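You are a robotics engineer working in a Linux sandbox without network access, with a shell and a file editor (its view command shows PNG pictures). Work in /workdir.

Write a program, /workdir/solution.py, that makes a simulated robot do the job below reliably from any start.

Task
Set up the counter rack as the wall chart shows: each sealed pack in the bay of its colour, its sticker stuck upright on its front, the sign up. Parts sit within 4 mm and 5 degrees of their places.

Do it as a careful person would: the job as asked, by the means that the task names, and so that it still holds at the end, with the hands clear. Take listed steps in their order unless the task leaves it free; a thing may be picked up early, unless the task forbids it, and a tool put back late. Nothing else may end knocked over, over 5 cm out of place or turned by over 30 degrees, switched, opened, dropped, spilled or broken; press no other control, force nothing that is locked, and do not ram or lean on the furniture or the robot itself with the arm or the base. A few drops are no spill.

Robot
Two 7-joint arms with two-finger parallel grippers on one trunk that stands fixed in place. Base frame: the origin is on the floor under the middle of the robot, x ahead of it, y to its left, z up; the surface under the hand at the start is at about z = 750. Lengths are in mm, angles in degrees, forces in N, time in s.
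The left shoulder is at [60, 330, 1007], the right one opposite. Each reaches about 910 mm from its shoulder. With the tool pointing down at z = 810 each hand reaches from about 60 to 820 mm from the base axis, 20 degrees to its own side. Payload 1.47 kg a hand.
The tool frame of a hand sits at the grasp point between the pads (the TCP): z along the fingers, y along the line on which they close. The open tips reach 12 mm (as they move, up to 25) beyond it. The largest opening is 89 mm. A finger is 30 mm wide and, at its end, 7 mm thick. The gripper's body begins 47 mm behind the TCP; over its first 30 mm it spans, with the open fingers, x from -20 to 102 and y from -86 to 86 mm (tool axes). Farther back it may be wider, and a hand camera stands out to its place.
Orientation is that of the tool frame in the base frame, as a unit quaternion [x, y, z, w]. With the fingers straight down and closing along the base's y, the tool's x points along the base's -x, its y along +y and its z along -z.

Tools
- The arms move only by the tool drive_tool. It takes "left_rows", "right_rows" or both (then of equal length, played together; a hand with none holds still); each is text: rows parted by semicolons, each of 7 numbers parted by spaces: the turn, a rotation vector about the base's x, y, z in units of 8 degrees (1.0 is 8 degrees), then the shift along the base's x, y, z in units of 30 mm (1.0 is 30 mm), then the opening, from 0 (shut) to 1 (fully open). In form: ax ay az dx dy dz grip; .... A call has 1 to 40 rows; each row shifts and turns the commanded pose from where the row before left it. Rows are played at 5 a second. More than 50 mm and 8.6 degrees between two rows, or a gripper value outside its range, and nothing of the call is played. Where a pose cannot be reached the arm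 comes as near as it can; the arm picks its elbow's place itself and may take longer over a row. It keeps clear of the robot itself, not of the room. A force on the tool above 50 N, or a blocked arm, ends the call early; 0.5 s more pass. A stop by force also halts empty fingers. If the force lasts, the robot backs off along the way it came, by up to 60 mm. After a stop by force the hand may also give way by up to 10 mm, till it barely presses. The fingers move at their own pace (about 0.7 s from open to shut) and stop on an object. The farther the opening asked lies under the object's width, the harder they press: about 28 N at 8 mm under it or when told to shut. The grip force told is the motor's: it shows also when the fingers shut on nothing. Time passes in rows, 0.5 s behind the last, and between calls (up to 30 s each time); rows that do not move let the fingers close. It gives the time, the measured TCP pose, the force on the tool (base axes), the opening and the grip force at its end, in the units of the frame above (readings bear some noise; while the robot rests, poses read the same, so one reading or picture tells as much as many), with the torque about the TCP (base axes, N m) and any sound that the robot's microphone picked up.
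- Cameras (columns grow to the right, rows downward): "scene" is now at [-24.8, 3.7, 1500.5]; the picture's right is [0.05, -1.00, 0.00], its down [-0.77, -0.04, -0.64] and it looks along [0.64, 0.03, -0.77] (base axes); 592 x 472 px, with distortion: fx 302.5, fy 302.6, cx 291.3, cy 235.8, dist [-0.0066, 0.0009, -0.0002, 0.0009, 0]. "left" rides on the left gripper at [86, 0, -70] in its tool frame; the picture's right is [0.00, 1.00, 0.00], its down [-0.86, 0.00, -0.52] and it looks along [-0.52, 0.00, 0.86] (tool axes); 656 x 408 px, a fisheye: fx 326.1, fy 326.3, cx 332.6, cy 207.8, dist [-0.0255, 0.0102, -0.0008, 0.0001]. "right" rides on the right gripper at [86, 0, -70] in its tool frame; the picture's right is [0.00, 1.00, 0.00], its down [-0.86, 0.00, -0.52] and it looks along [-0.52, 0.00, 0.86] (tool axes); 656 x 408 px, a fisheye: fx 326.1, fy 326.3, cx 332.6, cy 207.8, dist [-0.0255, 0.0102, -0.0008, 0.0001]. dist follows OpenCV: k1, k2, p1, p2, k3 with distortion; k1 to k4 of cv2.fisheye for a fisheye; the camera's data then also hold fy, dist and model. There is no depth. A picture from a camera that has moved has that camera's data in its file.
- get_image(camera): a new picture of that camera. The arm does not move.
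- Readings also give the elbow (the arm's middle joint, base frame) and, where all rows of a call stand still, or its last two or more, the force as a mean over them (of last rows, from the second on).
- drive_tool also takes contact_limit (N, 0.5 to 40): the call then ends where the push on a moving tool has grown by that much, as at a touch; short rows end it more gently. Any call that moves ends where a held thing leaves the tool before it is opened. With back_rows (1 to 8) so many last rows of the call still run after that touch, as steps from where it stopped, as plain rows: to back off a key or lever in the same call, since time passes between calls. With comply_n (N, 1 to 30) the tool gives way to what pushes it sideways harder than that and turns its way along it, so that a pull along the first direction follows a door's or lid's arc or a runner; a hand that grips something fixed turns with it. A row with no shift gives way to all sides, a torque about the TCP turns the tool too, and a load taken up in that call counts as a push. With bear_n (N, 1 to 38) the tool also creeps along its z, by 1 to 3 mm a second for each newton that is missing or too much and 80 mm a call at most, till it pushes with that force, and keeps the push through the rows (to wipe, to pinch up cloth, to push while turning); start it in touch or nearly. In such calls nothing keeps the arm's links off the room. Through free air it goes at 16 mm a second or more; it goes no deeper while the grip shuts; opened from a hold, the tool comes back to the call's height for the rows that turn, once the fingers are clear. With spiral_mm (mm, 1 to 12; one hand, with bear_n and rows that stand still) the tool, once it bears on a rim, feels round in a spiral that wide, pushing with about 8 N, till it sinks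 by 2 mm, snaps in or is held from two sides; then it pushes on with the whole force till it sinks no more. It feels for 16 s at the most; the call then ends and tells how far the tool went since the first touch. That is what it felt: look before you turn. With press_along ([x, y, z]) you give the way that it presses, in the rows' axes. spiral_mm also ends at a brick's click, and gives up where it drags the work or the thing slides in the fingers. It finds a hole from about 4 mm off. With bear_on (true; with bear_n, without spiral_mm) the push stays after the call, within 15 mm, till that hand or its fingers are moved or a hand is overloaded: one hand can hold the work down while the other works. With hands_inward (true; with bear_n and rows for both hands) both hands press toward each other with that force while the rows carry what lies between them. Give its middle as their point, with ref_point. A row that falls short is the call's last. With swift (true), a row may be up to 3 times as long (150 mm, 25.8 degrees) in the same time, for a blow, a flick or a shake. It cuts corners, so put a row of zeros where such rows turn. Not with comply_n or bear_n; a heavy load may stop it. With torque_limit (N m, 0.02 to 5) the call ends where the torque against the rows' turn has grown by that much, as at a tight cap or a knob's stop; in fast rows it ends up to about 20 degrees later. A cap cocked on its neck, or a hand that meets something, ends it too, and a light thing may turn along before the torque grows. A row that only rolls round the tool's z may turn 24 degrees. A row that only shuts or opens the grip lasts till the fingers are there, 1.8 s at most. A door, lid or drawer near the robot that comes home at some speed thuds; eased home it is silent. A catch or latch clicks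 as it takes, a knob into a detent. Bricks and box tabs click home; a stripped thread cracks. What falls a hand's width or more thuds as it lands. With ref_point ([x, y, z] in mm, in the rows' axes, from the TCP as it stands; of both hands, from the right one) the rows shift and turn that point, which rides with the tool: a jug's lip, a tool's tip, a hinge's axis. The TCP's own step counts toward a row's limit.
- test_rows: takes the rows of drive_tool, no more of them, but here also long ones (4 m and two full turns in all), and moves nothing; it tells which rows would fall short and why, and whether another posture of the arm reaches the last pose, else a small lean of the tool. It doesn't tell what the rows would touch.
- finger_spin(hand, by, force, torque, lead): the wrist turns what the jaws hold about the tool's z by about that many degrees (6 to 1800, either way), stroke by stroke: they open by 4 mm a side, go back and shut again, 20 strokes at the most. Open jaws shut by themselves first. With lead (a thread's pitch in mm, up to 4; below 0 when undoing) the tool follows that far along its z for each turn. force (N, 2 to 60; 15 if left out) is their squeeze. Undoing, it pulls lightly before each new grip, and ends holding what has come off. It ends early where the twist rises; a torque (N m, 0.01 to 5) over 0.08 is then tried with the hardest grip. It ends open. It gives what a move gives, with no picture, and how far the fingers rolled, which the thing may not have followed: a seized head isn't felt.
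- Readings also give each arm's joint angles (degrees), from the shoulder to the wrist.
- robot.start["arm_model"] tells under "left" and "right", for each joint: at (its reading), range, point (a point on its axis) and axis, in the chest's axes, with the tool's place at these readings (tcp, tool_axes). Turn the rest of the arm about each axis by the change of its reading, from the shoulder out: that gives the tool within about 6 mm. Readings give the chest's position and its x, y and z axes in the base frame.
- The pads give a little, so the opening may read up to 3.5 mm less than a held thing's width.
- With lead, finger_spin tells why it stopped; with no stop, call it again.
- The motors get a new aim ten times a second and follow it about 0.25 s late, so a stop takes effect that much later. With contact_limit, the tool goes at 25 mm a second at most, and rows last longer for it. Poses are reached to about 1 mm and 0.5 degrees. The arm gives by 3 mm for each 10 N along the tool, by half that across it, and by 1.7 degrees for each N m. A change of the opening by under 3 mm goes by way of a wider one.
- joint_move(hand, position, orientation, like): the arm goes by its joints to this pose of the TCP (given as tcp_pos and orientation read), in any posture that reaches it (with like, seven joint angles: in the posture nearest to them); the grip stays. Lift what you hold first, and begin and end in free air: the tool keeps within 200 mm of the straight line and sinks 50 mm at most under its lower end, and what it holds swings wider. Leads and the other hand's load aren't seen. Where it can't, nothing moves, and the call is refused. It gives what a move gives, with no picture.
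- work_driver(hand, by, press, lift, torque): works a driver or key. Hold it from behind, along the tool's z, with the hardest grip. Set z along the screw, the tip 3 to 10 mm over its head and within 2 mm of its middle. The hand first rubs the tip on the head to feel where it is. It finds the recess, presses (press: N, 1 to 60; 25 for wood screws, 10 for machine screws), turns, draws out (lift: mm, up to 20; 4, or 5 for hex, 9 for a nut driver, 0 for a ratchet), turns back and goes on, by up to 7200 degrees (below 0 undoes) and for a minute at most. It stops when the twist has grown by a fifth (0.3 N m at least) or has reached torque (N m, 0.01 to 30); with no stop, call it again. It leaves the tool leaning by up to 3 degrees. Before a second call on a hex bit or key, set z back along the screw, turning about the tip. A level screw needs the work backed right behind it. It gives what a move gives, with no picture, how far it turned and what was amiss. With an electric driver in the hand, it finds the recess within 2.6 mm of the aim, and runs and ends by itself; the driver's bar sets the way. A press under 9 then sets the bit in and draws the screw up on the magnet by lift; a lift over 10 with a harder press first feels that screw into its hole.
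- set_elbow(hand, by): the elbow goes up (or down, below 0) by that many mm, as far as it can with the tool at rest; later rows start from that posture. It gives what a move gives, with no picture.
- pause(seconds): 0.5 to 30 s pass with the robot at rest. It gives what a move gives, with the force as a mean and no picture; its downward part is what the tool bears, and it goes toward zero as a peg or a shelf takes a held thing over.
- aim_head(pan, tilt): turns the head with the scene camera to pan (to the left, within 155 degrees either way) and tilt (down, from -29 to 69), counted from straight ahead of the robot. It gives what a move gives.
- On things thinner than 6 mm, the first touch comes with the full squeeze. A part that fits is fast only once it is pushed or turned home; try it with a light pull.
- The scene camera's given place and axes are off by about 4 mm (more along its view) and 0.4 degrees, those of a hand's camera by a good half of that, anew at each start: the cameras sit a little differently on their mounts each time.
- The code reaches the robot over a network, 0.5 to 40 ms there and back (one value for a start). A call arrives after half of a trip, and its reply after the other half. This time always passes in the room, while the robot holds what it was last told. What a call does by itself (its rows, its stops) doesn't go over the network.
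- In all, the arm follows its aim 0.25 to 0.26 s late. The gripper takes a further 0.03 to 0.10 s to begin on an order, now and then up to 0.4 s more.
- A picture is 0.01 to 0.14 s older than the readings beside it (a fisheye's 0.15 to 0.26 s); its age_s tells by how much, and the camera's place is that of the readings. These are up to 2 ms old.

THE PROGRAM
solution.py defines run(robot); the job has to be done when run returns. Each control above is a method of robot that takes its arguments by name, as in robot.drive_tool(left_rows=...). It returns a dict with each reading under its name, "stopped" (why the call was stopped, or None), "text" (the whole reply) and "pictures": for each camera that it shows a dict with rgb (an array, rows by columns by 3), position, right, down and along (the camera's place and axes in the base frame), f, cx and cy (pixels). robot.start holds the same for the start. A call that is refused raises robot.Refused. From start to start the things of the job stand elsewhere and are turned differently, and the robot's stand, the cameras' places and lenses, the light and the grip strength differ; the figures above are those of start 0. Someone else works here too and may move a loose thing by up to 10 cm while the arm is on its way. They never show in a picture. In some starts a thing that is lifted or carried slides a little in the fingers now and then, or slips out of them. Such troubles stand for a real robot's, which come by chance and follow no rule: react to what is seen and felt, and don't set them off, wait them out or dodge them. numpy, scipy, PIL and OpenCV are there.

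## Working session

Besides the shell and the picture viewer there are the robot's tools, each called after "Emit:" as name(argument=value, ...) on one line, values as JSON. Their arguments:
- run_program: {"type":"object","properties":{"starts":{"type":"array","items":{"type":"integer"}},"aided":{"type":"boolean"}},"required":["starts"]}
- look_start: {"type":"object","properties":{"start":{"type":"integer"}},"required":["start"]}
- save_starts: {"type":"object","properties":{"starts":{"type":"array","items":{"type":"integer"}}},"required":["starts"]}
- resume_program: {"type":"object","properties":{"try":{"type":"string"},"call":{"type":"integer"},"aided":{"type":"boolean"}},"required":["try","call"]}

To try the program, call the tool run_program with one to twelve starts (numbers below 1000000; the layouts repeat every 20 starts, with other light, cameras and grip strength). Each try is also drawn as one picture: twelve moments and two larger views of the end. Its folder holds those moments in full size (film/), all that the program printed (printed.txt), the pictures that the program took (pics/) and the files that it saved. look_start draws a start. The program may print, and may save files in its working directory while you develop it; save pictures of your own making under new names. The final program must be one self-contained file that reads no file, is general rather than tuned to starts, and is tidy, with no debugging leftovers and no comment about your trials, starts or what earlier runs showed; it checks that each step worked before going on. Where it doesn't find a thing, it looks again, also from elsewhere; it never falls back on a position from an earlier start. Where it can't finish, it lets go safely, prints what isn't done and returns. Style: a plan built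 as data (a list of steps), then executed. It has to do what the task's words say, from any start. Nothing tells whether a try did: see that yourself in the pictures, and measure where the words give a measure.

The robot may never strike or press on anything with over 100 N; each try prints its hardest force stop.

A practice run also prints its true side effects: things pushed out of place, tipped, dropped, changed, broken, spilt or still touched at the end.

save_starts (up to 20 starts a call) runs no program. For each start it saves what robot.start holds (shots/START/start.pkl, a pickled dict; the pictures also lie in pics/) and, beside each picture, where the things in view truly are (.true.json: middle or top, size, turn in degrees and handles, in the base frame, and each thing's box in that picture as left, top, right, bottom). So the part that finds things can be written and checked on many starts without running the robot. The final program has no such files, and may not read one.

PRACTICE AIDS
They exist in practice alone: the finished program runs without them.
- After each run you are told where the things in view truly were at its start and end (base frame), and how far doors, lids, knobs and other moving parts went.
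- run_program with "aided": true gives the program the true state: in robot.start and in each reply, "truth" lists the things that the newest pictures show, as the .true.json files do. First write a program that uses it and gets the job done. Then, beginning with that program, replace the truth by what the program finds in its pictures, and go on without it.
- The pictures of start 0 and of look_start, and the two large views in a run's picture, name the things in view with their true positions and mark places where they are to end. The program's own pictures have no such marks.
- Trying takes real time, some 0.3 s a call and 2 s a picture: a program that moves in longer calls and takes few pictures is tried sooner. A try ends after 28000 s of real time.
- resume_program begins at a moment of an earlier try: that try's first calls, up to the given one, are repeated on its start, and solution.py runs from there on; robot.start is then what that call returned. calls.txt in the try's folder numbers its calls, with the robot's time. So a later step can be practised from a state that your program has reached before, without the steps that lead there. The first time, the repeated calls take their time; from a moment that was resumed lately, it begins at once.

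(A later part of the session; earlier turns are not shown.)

```bash
cd /workdir && ls && wc -l src/*.py && cat src/a_base.py
```

```text
__pycache__
crop.py
dev.py
devtail.py
e1.py
e2.py
e3.py
kin.py
lib.py
mk.sh
mont.py
pics
py
runs
shots
solution.py
src
start0
tmp
vis.py
x1.py
x10.py
x11.py
x12.py
x13.py
x14.py
x2.py
x3.py
x4.py
x5.py
x6.py
x7.py
x8.py
x9.py
x_common.py
  241 src/a_base.py
  121 src/b_hand.py
  267 src/c_things.py
  145 src/d_control.py
  774 total
import copy
from collections import namedtuple
from functools import cached_property

import cv2
import numpy as np
from scipy import ndimage
from scipy.spatial import ConvexHull
from scipy.spatial.transform import Rotation

# ---------------------------------------------------------------- geometry (mm, degrees)

X, Y, Z = np.eye(3)
TABLE = 750.0


def unit(v):
    v = np.asarray(v, float)
    return v / np.linalg.norm(v)


def turn(axis, degrees):
    return Rotation.from_rotvec(unit(axis) * np.radians(degrees)).as_matrix()


def rotvec(matrix):
    return Rotation.from_matrix(matrix).as_rotvec(degrees=True)


def angle_between(a, b):
    return np.degrees(np.arccos(np.clip(unit(a) @ unit(b), -1, 1)))


def axes_from(z, y):
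    """The right-handed axes with this z, and with a y as near to the given one as can be."""
    z = unit(z)
    y = unit(y - z * (np.asarray(y) @ z))
    return np.column_stack([np.cross(y, z), y, z])


class Pose:
    """A place and a set of axes. `a * b` chains two poses; `a(points)` carries points out of a's frame."""

    def __init__(self, p=(0, 0, 0), R=np.eye(3)):
        self.p, self.R = np.array(p, float), np.array(R, float)

    def __mul__(self, other):
        return Pose(self(other.p), self.R @ other.R)

    def __call__(self, points):
        return np.asarray(points, float) @ self.R.T + self.p

    def inverse(self):
        return Pose(-self.R.T @ self.p, self.R.T)

    def shifted(self, by):
        return Pose(self.p + by, self.R)

    def nudged(self, by):
        """Shifted by by[:3] and turned by the rotation vector by[3:], both in its own axes."""
        return self * Pose(by[:3], Rotation.from_rotvec(by[3:], degrees=True).as_matrix())

    def toward(self, other, share):
        """That share of the straight way to another pose."""
        spin = Rotation.from_rotvec(share * rotvec(other.R @ self.R.T), degrees=True)
        return Pose(self.p + share * (other.p - self.p), spin.as_matrix() @ self.R)

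    def gap(self, other):
        """Distance and angle to another pose."""
        return np.linalg.norm(self.p - other.p), np.linalg.norm(rotvec(self.R.T @ other.R))

    x = property(lambda self: self.R[:, 0])
    y = property(lambda self: self.R[:, 1])
    z = property(lambda self: self.R[:, 2])


def flat(x, y, z, yaw):
    return Pose((x, y, z), turn(Z, yaw))


def grid(xs, ys, zs):
    return np.stack(np.meshgrid(xs, ys, zs), -1).reshape(-1, 3).astype(float)


def between(poses, step, swing):
    """The poses on the straight ways from each of these to the next, at most `step` and `swing` apart."""
    way = []
    for start, end in zip(poses, poses[1:]):
        count = int(np.ceil(max(1, *np.divide(start.gap(end), (step, swing)))))
        way += [start.toward(end, k / count) for k in range(1, count + 1)]
    return way


# ---------------------------------------------------------------- cameras

GREY = 128.0


def tint_of(rgb):
    """Brightness, red against green, and yellow against blue, on a log scale: a shadow changes only the first."""
    level = np.log((np.asarray(rgb, np.float32) + 10) / (GREY + 10))
    return np.stack([level.mean(-1), level[..., 0] - level[..., 1], level[..., :2].mean(-1) - level[..., 2]], -1)


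class View:
    """A picture with its lens and its camera's pose (x right, y down, z along the view).

    Its colours are scaled so that the table's colour, as this camera shows it, becomes a neutral grey."""

    def __init__(self, picture, mount_error=Pose(), table_colour=GREY):
        u, _, vt = np.linalg.svd(np.column_stack([picture[k] for k in ("right", "down", "along")]))
        self.pose = Pose(picture["position"], u @ vt) * mount_error
        self.rgb = (picture["rgb"] * (GREY / np.asarray(table_colour))).astype(np.float32)
        self.focal = np.array([picture["f"], picture.get("fy", picture["f"])])
        self.centre = np.array([picture["cx"], picture["cy"]])
        self.dist = np.asarray(picture.get("dist", np.zeros(5)), float)
        self.fisheye = picture.get("model") == "fisheye"
        rows, columns = np.indices(self.rgb.shape[:2])
        off_centre = np.hypot(columns - self.centre[0], rows - self.centre[1]) / self.focal[0]
        self.clear = (off_centre < (1.04 if self.fisheye else np.inf)).astype(np.uint8)

    @cached_property
    def tint(self):
        return tint_of(cv2.GaussianBlur(self.rgb, (0, 0), 1.0))

    def _bend(self, angle):
        return np.polyval([*self.dist[3::-1], 1], angle * angle)

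    def project(self, points):
        q = (np.asarray(points, float) - self.pose.p) @ self.pose.R
        if self.fisheye:
            radius = np.hypot(q[..., 0], q[..., 1]) + 1e-9
            angle = np.arctan2(radius, q[..., 2])
            xy = q[..., :2] * (angle * self._bend(angle) / radius)[..., None]
        else:
            xy = q[..., :2] / np.maximum(q[..., 2:], 1e-3)
            r2 = np.minimum((xy * xy).sum(-1, keepdims=True), 4)
            xy = xy * (1 + r2 * (self.dist[0] + r2 * self.dist[1]))
        return self.centre + self.focal * xy

    def sample(self, image, pixels, mode=cv2.INTER_LINEAR):
        pixels = np.asarray(pixels, np.float32)
        shape = pixels.shape[:-1]
        sheet = pixels.reshape(-1, shape[-1], 2)
        return cv2.remap(image, sheet, None, mode).reshape(shape + image.shape[2:])

    def sees(self, pixels):
        return self.sample(self.clear, pixels, cv2.INTER_NEAREST) > 0

    def without(self, solids):
        """This view with all that these solids cover blanked out."""
        view = copy.copy(self)
        view.clear = self.clear.copy()
        for solid in solids:
            points = solid.skin(10)
            ahead = points - self.pose.p
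            points = points[ahead @ self.pose.z > 0.35 * np.linalg.norm(ahead, axis=1)]
            if len(points) > 2:
                outline = cv2.convexHull(np.round(self.project(points)).astype(np.int32))
                cv2.polylines(cv2.fillConvexPoly(view.clear, outline, 0), [outline], True, 0, 3)
        return view

    def table_colour(self):
        """The table is the bluest thing that covers much of the work area."""
        pixels = self.project(grid(np.arange(450, 760, 8), np.arange(-450, 260, 8), TABLE))
        colours = self.sample(self.rgb, pixels)[self.sees(pixels)]
        colours = colours[colours.min(1) > 0.5 * np.median(colours)]
        blueness = colours[:, 2] / colours[:, :2].mean(1)
        low, high = np.percentile(blueness, (45, 85))
        return np.median(colours[(blueness >= low) & (blueness <= high)], axis=0)


# ---------------------------------------------------------------- fitting models to edges

class Edges:
    """Short straight pieces of a model's edges, each with the colour step expected across it."""

    def __init__(self, lines, piece=10.0):
        """lines: (start, end, direction to the outside, colour step from the outside to the inside)."""
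        rows = []
        for start, end, outward, step in lines:
            start, end = np.asarray(start, float), np.asarray(end, float)
            count = max(1, round(np.linalg.norm(end - start) / piece))
            half = (end - start) / (2 * count)
            rows += [(start + (2 * i + 1) * half, half, unit(outward), unit(step)) for i in range(count)]
        self.middle, self.half, self.outward, self.step = (np.array(c) for c in zip(*rows))


def match_edges(view, pose, edges, reach, weakest):
    """Seeks each piece up to `reach` pixels to either side. Gives its pixel, its normal, and if it was seen and found."""
    along = np.linspace(-0.8, 0.8, 5)[:, None]
    pixels = view.project(pose(edges.middle[:, None] + edges.half[:, None] * along))
    normal = (pixels[:, -1] - pixels[:, 0]) @ [[0, 1], [-1, 0]]
    normal /= np.linalg.norm(normal, axis=1, keepdims=True) + 1e-9
    outward = view.project(pose(edges.middle + edges.outward)) - pixels[:, 2]
    normal *= np.where((normal * outward).sum(1) < 0, -1, 1)[:, None]
    offsets = np.arange(-reach - 2, reach + 2.1, 0.5)
    strips = pixels[:, :, None] + normal[:, None, None] * offsets[:, None]
    profile = np.einsum("npoc,nc->no", view.sample(view.rgb, strips), edges.step) / len(along)
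    slope = -2 * ndimage.gaussian_filter1d(profile, 1.6, axis=1, order=1, mode="nearest")
    clear = ndimage.minimum_filter1d(view.sees(strips).all(1), 9, axis=1)
    peak = (slope >= np.roll(slope, 1, 1)) & (slope >= np.roll(slope, -1, 1)) & clear & (abs(offsets) <= reach)
    score = np.where(peak, slope, 0) / (1 + (offsets / reach) ** 2)
    best = np.clip(score.argmax(1), 1, len(offsets) - 2)
    before, top, after = (slope[np.arange(len(best)), best + k] for k in (-1, 0, 1))
    shift = offsets[best] + 0.25 * np.clip((after - before) / (2 * top - before - after + 1e-9), -1, 1)
    found = (score.max(1) > 0) & (top > weakest)
    return pixels[:, 2] + normal * shift[:, None], normal, clear[:, len(offsets) // 2], found


def fit_edges(views, edges_for, pose, freedom, reaches=(8, 5, 3, 2), weakest=2.5):
    """Moves `pose` till the model's edges lie on the pictures'.

    edges_for(view, pose) gives the edges that this view can show; freedom is how far the pose may be
    off along and about each of its own axes. Gives the pose and the share of seen pieces that agree."""
    freedom = np.asarray(freedom, float)
    free = np.flatnonzero(freedom)
    change = np.zeros(6)
    for reach in reaches:
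        now = pose.nudged(change)
        matches, seen = [], 0
        for view in views:
            edges = edges_for(view, now)
            pixel, normal, visible, found = match_edges(view, now, edges, reach, weakest)
            matches.append((view, edges.middle[found], pixel[found], normal[found]))
            seen += (visible | found).sum()

        def misses(by):
            moved = pose.nudged(by)
            return np.concatenate([((v.project(moved(m)) - px) * n).sum(1) for v, m, px, n in matches])

        if len(misses(change)) < 4:
            return now, 0.0
        slopes = np.column_stack([(misses(change + 0.1 * np.eye(6)[k]) - misses(change)) / 0.1 for k in free])
        for width in (reach, reach / 2, reach / 4, reach / 4):
            miss = misses(change)
            weighted = slopes.T / (1 + (miss / width) ** 2)
            prior = 1 / freedom[free] ** 2
            change[free] -= np.linalg.solve(weighted @ slopes + np.diag(prior), weighted @ miss + prior * change[free])
    return pose.nudged(change), (abs(misses(change)) < 1.2).sum() / max(seen, 8)
```

```bash
cd /workdir && cat src/b_hand.py src/c_things.py
```

```text
# ---------------------------------------------------------------- solids and the room between them

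class Box:
    def __init__(self, pose, low, high):
        self.pose = pose * Pose(np.add(low, high) / 2)
        self.half = np.abs(np.subtract(high, low)) / 2

    def carried(self, pose):
        return Box(pose * self.pose, -self.half, self.half)

    def distance(self, points):
        """How far points lie outside (above 0) or inside (below 0)."""
        beyond = np.abs((points - self.pose.p) @ self.pose.R) - self.half
        return np.linalg.norm(np.maximum(beyond, 0), axis=-1) + np.minimum(beyond.max(-1), 0)

    def skin(self, spacing):
        """Points all over its faces."""
        steps = [np.linspace(-h, h, int(np.ceil(2 * h / spacing)) + 1) for h in self.half]
        points = grid(*steps)
        return self.pose(points[(np.abs(points) > self.half - 1e-6).any(1)])

    def outline(self, eye, step):
        """The lines of its outline as seen from the eye, for `Edges`."""
        eye, axes, lines = self.pose.inverse()(eye), np.eye(3), []
        for along in range(3):
            for first, second in ((1, 1), (1, -1), (-1, 1), (-1, -1)):
                normals = first * axes[along - 1], second * axes[along - 2]
                facing = [eye @ normal > self.half @ abs(normal) for normal in normals]
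                if facing[0] != facing[1]:
                    middle, reach = self.half * sum(normals), (self.half[along] - 2) * axes[along]
                    lines.append((self.pose(middle - reach), self.pose(middle + reach), self.pose.R @ sum(normals), step))
        return lines


class Drum:
    """An upright cylinder that stands on the origin of its pose."""

    def __init__(self, pose, radius, height):
        self.pose, self.radius, self.height = pose, radius, height

    def carried(self, pose):
        return Drum(pose * self.pose, self.radius, self.height)

    def distance(self, points):
        points = points - self.pose.p
        beyond = np.stack([np.hypot(points[:, 0], points[:, 1]) - self.radius, points[:, 2] - self.height], -1)
        return np.linalg.norm(np.maximum(beyond, 0), axis=-1) + np.minimum(beyond.max(-1), 0)

    def skin(self, spacing):
        return self.pose(np.vstack([ring(self.radius, z, int(7 * self.radius / spacing)) for z in (0, self.height)]))


def ring(radius, z, count):
    angles = np.linspace(0, 2 * np.pi, count, endpoint=False)
    return np.column_stack([radius * np.cos(angles), radius * np.sin(angles), np.full(count, z)])


def rod(start, end, width, depth):
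    """A box from start to end; its width lies as near to x as can be."""
    length = np.linalg.norm(np.subtract(end, start))
    return Box(Pose(start, axes_from(np.subtract(end, start), X)), (-depth / 2, -width / 2, 0), (depth / 2, width / 2, length))


def room(points, solids):
    """The least distance from the points to the solids."""
    return min((solid.distance(points).min() for solid in solids), default=np.inf)


# ---------------------------------------------------------------- the hand's shape

MOUNT = Pose((85.5, 0, -70), axes_from((-0.5167, 0, 0.8562), (-0.8562, 0, -0.5167)))
FULL_OPENING = 89.0
DARKER = (-1, -1, -1)


def tip_reach(opening):
    """How far the fingertips stand beyond the TCP; they swing on links of 55 mm."""
    return np.sqrt(55 ** 2 - (35.5 - (FULL_OPENING - opening) / 2) ** 2) - 30


def finger_solids(opening):
    y, z = opening / 2, tip_reach(opening)
    return [Box(Pose(), (-15, side * y, z - back), (15, side * (y + thick), z - short))
            for side in (1, -1) for short, back, thick in ((0, 11, 7), (11, 42, 12))]


def body_solids(opening):
    """All of the hand but the fingers: knuckles, palm, camera and wrist."""
    y, z = opening / 2, tip_reach(opening)
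    wide, back = np.interp(opening, (0, 64, 89), (55, 74, 82)), np.interp(opening, (0, 64, 89), (42, 56, 67))
    knuckles = [rod((0, side * (y + 10), z - 40), (0, side * wide, 3 - back), 18, 17) for side in (1, -1)]
    return knuckles + [Box(Pose(), (-9, -wide, -back - 10), (9, wide, -back)), Box(Pose(), (-24, -49, -150), (32, 49, -47)),
                       Box(Pose(), (-55, -20, -120), (-24, 20, -80)), Box(MOUNT, (-13, -13, -22), (13, 13, 6)),
                       rod((32, 0, -122), (80, 0, -88), 12, 12), Box(Pose(), (-42, -45, -260), (42, 45, -150))]


def skin_of(solids, spacing):
    return np.vstack([solid.skin(spacing) for solid in solids])


def finger_edges(opening):
    y, z = opening / 2, tip_reach(opening)
    lines = []
    for side in (np.array([1, 1, 1]), np.array([1, -1, 1])):
        lines += [(side * (-15, y + 0.15, z - 24), side * (-15, y + 0.15, z - 4), -side * Y, DARKER),
                  (side * (-11, y + 1, z), side * (11, y + 1, z), -side * Y, DARKER),
                  (side * (15, y + 3, z - 2.3), side * (15, y + 6, z - 2.3), Z, DARKER),
                  (side * (15, y + 7.1, z - 14), side * (15, y + 7.1, z - 3), side * Y, DARKER),
                  (side * (15, y + 8, z - 36), side * (15, y + 8, z - 21), side * Y, DARKER)]
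    return Edges(lines, 3.5)


def mount_error_from(picture, opening):
    """Where the camera truly sits against its given place, judged by the fingers' outline; and how well that fits."""
    view = View(picture)
    view.pose, view.rgb = Pose(), 30 * np.log(view.rgb + 25)
    edges = finger_edges(opening)
    tool, quality = fit_edges([view], lambda *_: edges, MOUNT.inverse(), (5, 5, 5, 0, 0, 0), (14, 10, 5, 3, 2))
    return MOUNT.inverse() * tool.inverse(), quality



# ---------------------------------------------------------------- finding things by their colours

TABLE_TOP, WOOD, NAVY = (120, 120, 120), (98, 71, 40), (38, 49, 52)
LINER, WHITE = (141, 137, 97), (158, 155, 133)
BRIGHTER = (1, 1, 1)


def colour_step(outside, inside):
    """The step between two colours, less the part of it that a shadow on the outside would make as well."""
    return np.subtract(inside, outside) * 0.15 + inside - unit(outside) * (unit(outside) @ inside)


class Pattern:
    """Groups of points on and around a thing, each group with the colour expected there. The first is the thing's own."""

    def __init__(self, *groups):
        self.points = np.vstack([points for points, _ in groups])
        index = np.concatenate([[k] * len(points) for k, (points, _) in enumerate(groups)])
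        self.tint = tint_of([colour for _, colour in groups])[index]
        self.spread = (0.35, 0.06, 0.11) + np.abs(self.tint) * (0, 0.12, 0.15)
        self.shares = np.eye(len(groups))[index] / np.bincount(index)

    def likeness(self, views, points):
        """From 0 to 1, for each set of its points in the base frame. What no view shows counts as poor."""
        alike, shown = 0.05, 0.15
        for view in views:
            pixels = view.project(points)
            seen = view.sees(pixels)
            miss = view.sample(view.tint, pixels) - self.tint
            weight = seen * self.shares.sum(1) + 1e-9
            miss[..., 0] -= np.clip(np.average(miss[..., 0], -1, weight), -0.8, 0.5)[..., None]
            alike = alike + (np.exp(-0.5 * ((miss / self.spread) ** 2).sum(-1)) * seen) @ self.shares
            shown = shown + seen @ self.shares
        return np.exp(np.log(alike / shown).mean(-1))

    def rate(self, views, places, height):
        """The likeness at each place (x, y, yaw) on the table."""
        scores = []
        for batch in np.array_split(places, len(places) // 4000 + 1):
            xy = (batch[:, :1] + 1j * batch[:, 1:2]) + np.exp(1j * np.radians(batch[:, 2:])) * (self.points @ (1, 1j, 0))
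            scores.append(self.likeness(views, np.stack(np.broadcast_arrays(xy.real, xy.imag, height + self.points[:, 2]), -1)))
        return np.concatenate(scores)

    def search(self, views, area, height, spacing, yaws):
        """The likeliest poses within the area (low x, low y, high x, high y), best first, each with its likeness."""
        key = self.points[0]
        spots = grid(np.arange(area[0], area[2], spacing), np.arange(area[1], area[3], spacing), height + key[2])
        miss = np.full(len(spots), np.inf)
        for view in views:
            pixels = view.project(spots[:, None])
            off = np.linalg.norm((view.sample(view.tint, pixels)[:, 0] - self.tint[0]) / self.spread[0] * (0.6, 1, 1), axis=1)
            miss = np.where(view.sees(pixels)[:, 0], np.minimum(miss, off), miss)
        spots = spots[np.argsort(miss)[:min(1200, max(1, (miss < 1.8).sum()))]]
        places = np.vstack([(spots - turn(Z, yaw) @ key) * (1, 1, 0) + (0, 0, yaw) for yaw in yaws])
        scores, found = self.rate(views, places, height), []
        for _ in range(4):
            place = places[scores.argmax()]
            scores[np.linalg.norm(places[:, :2] - place[:2], axis=1) < 25] = 0
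            for size in (4, 4, 2, 2, 1, 1):
                around = place + size * grid(*[(0, -1, 1)] * 3) * (1, 1, 0.7)
                rated = self.rate(views, around, height)
                place = around[rated.argmax()]
            found.append((rated.max(), flat(*place[:2], height, place[2])))
        return sorted(found, key=lambda item: -item[0])


def border(x, y, z, count):
    """Points around a rectangle; x and y are its two bounds each."""
    return np.vstack([grid(np.linspace(*x, count[0] + 2)[1:-1], y, z), grid(x, np.linspace(*y, count[1] + 2)[1:-1], z)])


def rectangle(frame, x, y, step):
    """The lines around a rectangle in the xy plane of the frame, for `Edges`."""
    lines = [((x[0] + 2, y[k], 0), (x[1] - 2, y[k], 0), side * Y) for k, side in enumerate((-1, 1))]
    lines += [((x[k], y[0] + 2, 0), (x[k], y[1] - 2, 0), side * X) for k, side in enumerate((-1, 1))]
    return [(frame(start), frame(end), frame.R @ outward, step) for start, end, outward in lines]


# ---------------------------------------------------------------- the things of the job

WORK_AREA = (270, -640, 860, 640)
Flavour = namedtuple("Flavour", "name ink filling")
FLAVOURS = (Flavour("tart", (70, 43, 25), (58, 51, 42)), Flavour("pillow", (146, 118, 32), (96, 83, 53)),
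            Flavour("berry", (147, 76, 81), (114, 69, 71)), Flavour("matcha", (60, 92, 36), (88, 116, 55)))


class Thing:
    """Something that stands or lies on the table. Subclasses give its shape, colour pattern and edges."""
    height, spacing, yaws = 0.0, 5, range(0, 360, 10)
    least_likeness, least_fit, piece = 0.42, 0.5, 10.0
    pose, placed = None, False

    def solids(self):
        return [solid.carried(self.pose) for solid in self.shape] if self.pose else []

    def fit(self, views, pose, freedom=(8, 8, 0, 0, 0, 5), **options):
        """The pose near the given one that suits the edges in the views, and how well it does."""
        return fit_edges(views, lambda view, at: Edges(self.lines(at.inverse()(view.pose.p)), self.piece), pose, freedom, **options)

    def sightings(self, views, area):
        """All poses within the area where the views show such a thing, the likeliest first."""
        poses = []
        for likeness, pose in self.pattern.search(views, area, TABLE + self.height, self.spacing, self.yaws):
            if likeness > self.least_likeness and all(pose.gap(other)[0] > 20 for other in poses):
                pose, fit = self.confirm(views, pose)
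                poses += [pose] * int(fit > self.least_fit)
        return poses

    def confirm(self, views, pose):
        return self.fit(views, pose)


class Rack(Thing):
    """x runs along it to the right, y to its back. The backrest's frame has y up the slope and z out of it."""
    name, spacing, yaws, piece = "rack", 10, range(-150, -29, 6), 12.0
    backrest = Pose((0, 21.1, 92.5), turn(X, 60))
    fascia = Pose((0, -54.5, 22.3), turn(X, 90))
    bay_middles = (-120, -40, 40, 120)
    shape = [Box(Pose(), (-164, -58.5, 0), (164, 58.5, 12)), Box(backrest, (-164, -90, -5), (164, 0, 0)),
             Box(backrest, (-164, -90, 0), (164, -62, 34)), Box(Pose(), (-164, -55, 0), (164, -50, 31))]
    pattern = Pattern((backrest(grid((0, -80, 80, -156, 156), (-10, -30, -50), 0)), WOOD),
                      (grid(np.linspace(-156, 156, 12), -47, 38), WOOD),
                      (np.vstack([backrest(grid((-174, 174), (-10, -30, -50), 0)), grid((-150, -90, -30, 30, 90, 150), -72, 0)]), TABLE_TOP))

    def __init__(self):
        self.bays, self.filled = {}, set()

    def read_bays(self, views):
        """Which flavour each bay's colour stands for."""
        misses = np.zeros((4, 4))
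        for bay, middle in enumerate(self.bay_middles):
            points = (self.pose * self.backrest)(grid(middle + np.array([-12, 0, 12]), (-42, -30, -18), 0))
            for index, flavour in enumerate(FLAVOURS):
                misses[index, bay] = -Pattern((points, flavour.ink)).likeness(views, points[None])[0]
        if len(set(misses.argmin(1))) == 4:
            self.bays = {flavour: self.bay_middles[bay] for flavour, bay in zip(FLAVOURS, misses.argmin(1))}

    def lines(self, eye):
        wood = colour_step(TABLE_TOP, WOOD)
        lines = [line for line in Box(self.backrest, (-164, -50, -5), (164, 0, 0)).outline(eye, wood)
                 if line[2] @ self.backrest.y > -0.1 and line[2][0] * eye[0] < 170]
        lines.append(((-160, -58.5, 4), (160, -58.5, 4), -Y - Z, wood) if eye[1] < -60 else ((-160, -58.5, 12), (160, -58.5, 12), -Y, wood))
        for flavour, middle in self.bays.items():
            step = colour_step(WOOD, flavour.ink) if flavour.name != "tart" else (-1, -1, -0.5)
            if flavour not in self.filled:
                lines += rectangle(self.backrest, (middle - 22, middle + 22), (-55, -5), step)
            if eye[1] < -54.5 - 0.3 * eye[2]:
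                lines += rectangle(self.fascia, (middle - 30, middle + 30), (-8, 8), step)
        return lines

    def seat(self, flavour):
        """The pose of a pack that sits in its bay."""
        return self.pose * self.backrest * Pose((self.bays[flavour], -28.8, 13))


class Pack(Thing):
    """y runs to its sealed end, z out of its front."""
    height, yaws, least_fit, piece = 13.0, range(0, 360, 12), 0.4, 8.0
    shape = [Box(Pose(), (-28, -57, -13), (28, 34, 13)), Box(Pose(), (-28, 34, -6), (28, 57, 6))]
    seal = 45.5

    def __init__(self, flavour):
        self.flavour, self.name = flavour, f"{flavour.name} pack"
        if flavour.name == "tart":
            filling = np.vstack([ring(10, 8, 8) + (x, y, 0) for x, y in ((0, 5), (-7, -34), (7, -34))])
            self.rim = [(side * x, y, side * X) for side in (1, -1) for x, y in ((20.5, 5), (24.5, -34))]
            self.rim += [(0, 22.5, Y), (-7, -51.5, -Y), (7, -51.5, -Y)]
        else:
            filling = np.vstack([ring(7, 9, 4) + (x, y, 0) for x in (-12.5, 12.5) for y in (-14, 12, -40)])
            self.rim = [(side * 24.5, y, side * X) for side in (1, -1) for y in (12, -14, -40)]
            self.rim += [(x, y, side * Y) for x in (-12.5, 12.5) for y, side in ((24, 1), (-52, -1))]
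        self.pattern = Pattern((filling, flavour.filling), (border((-34, 34), (-62, 33), 0, (4, 6)), TABLE_TOP))

    def lines(self, eye):
        step, lines = DARKER if self.flavour.name == "tart" else colour_step(TABLE_TOP, self.flavour.filling), []
        for x, y, outward in self.rim:
            middle, reach = np.array([x, y, 9 if (eye - (x, y, 0)) @ outward < 0 else -10]), 4 * np.cross(outward, Z)
            lines.append((middle - reach, middle + reach, outward, step))
        return lines + rectangle(Pose(Z), (-26, 26), (self.seal - 1.5, self.seal + 1.5), BRIGHTER)[:2]

    def seal_contrast(self, views, pose):
        """How much brighter than the film on both sides of it the seal's line is."""
        contrast = 0
        for view in views:
            pixels = view.project(pose(grid(np.linspace(-22, 22, 12), self.seal + np.arange(-8, 9), 1)).reshape(17, 12, 3))
            level = view.sample(view.tint, pixels)[..., 0]
            ridge = np.where(view.sees(pixels).all(0), level[4:-4] - np.maximum(level[:-8], level[8:]), 0)
            contrast += np.clip(ridge, -0.05, 0.15).mean(1).max()
        return contrast / len(views)

    def confirm(self, views, pose):
        both = [self.fit(views, at) for at in (pose, pose * flat(0, -28, 0, 180))]
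        contrasts = [self.seal_contrast(views, at) for at, _ in both]
        return both[np.argmax(contrasts)] if max(contrasts) > 0.015 else (pose, 0)


class Post(Thing):
    """x runs along it."""
    name, height, yaws = "post", 7.0, range(0, 180, 4)
    shape = [Box(Pose(), (-85, -7, -7), (85, 7, 7))]
    pattern = Pattern((grid((0, *np.linspace(-78, 78, 14)), 0, 4), WOOD), (grid(np.linspace(-70, 70, 8), (-19, 19), 0), TABLE_TOP),
                      (grid((-95, 95), (-3, 3), 0), TABLE_TOP))

    def lines(self, eye):
        step = colour_step(TABLE_TOP, WOOD)
        sides = [line for line in Box(Pose(), (-80, -7, -7), (80, 7, 7)).outline(eye, step) if not line[2][0]]
        ends = []
        for side in (1, -1):
            beyond = side * eye[0] - 85
            x, z = (85, -4.5) if beyond > 0 else (85, 4.5) if -beyond < 1.8 * eye[2] else (80.5, 7)
            ends += [((side * x, -4, z), (side * x, 4, z), side * X, step)] * 3
        return sides + ends


class Sign(Thing):
    """x runs along it, z up."""
    name, height, spacing, yaws = "sign", 26.0, 7, range(0, 180, 4)
    shape = [Box(Pose(), (-131.5, -11.5, -26), (131.5, 11.5, 26))]
    pattern = Pattern((grid((0, *np.linspace(-124, 124, 14)), (0, -7, 7), 26), NAVY), (border((-150, 150), (-40, 40), 0, (8, 2)), TABLE_TOP))

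    def lines(self, eye):
        return self.shape[0].outline(eye, (-1, -0.6, -0.5))


class Stand(Thing):
    """Its origin lies under the middle of the row of stickers, which lie in the xy plane of the liner's frame."""
    name, spacing, yaws = "sticker stand", 6, range(-170, -9, 5)
    liner = Pose(55 * Z, turn(X, 60))
    shape = [Box(liner, (-102, -46, -6), (102, 6, 0)), Box(Pose(), (-102, -29, 0), (102, 29, 12))]
    pattern = Pattern((liner(grid((0, *np.linspace(-94, 94, 12)), (-30, -38), 0)), LINER), (liner(grid((-98, -50, 0, 50, 98), (-15, 0), 0)), LINER),
                      (liner(grid((-112, 112), (-35, -20, -5), 0)), TABLE_TOP))

    def lines(self, eye):
        bottom, top, *sides = rectangle(self.liner, (-101.5, 101.5), (-44, 6), colour_step(TABLE_TOP, LINER))
        return [(*bottom[:3], BRIGHTER)] + sides * 2


class Sticker(Thing):
    """x runs to the right of its print, y up, z out of its face."""
    shape, piece = [Box(Pose(), (-20, -22, -1), (20, 22, 1))], 8.0

    def __init__(self, flavour):
        self.flavour, self.name, self.on_liner = flavour, f"{flavour.name} sticker", True
        self.pattern = Pattern((grid(np.linspace(-16, 16, 5), (0, 3), 0), flavour.ink), (grid(np.linspace(-14, 14, 5), (-7, -16.5), 0), WHITE))

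    def lines(self, eye):
        lines = rectangle(Pose(), (-17.6, 17.6), (-18.6, -4.8), np.subtract(WHITE, self.flavour.ink))
        if self.on_liner:
            lines += rectangle(Pose(), (-20, 20), (-22, 22), np.subtract(self.flavour.ink, LINER))
        return lines

    def seek(self, views, poses):
        """The likeliest of the poses, and its likeness."""
        scores = self.pattern.likeness(views, np.array([pose(self.pattern.points) for pose in poses]))
        return poses[scores.argmax()], scores.max()


class Bowl(Thing):
    name, spacing, yaws, least_likeness = "bowl", 8, (0,), 0.55
    shape = [Drum(Pose(), 76, 68)]
    pattern = Pattern((np.vstack([(0, 0, 68), ring(40, 68, 8), ring(68, 68, 20)]), WHITE), (ring(90, 68, 20), TABLE_TOP))

    def lines(self, eye):
        return [(point - np.cross(point, Z) / 20, point + np.cross(point, Z) / 20, point * (1, 1, 0), np.subtract(WHITE, TABLE_TOP))
                for point in ring(75, 68, 24)]
```

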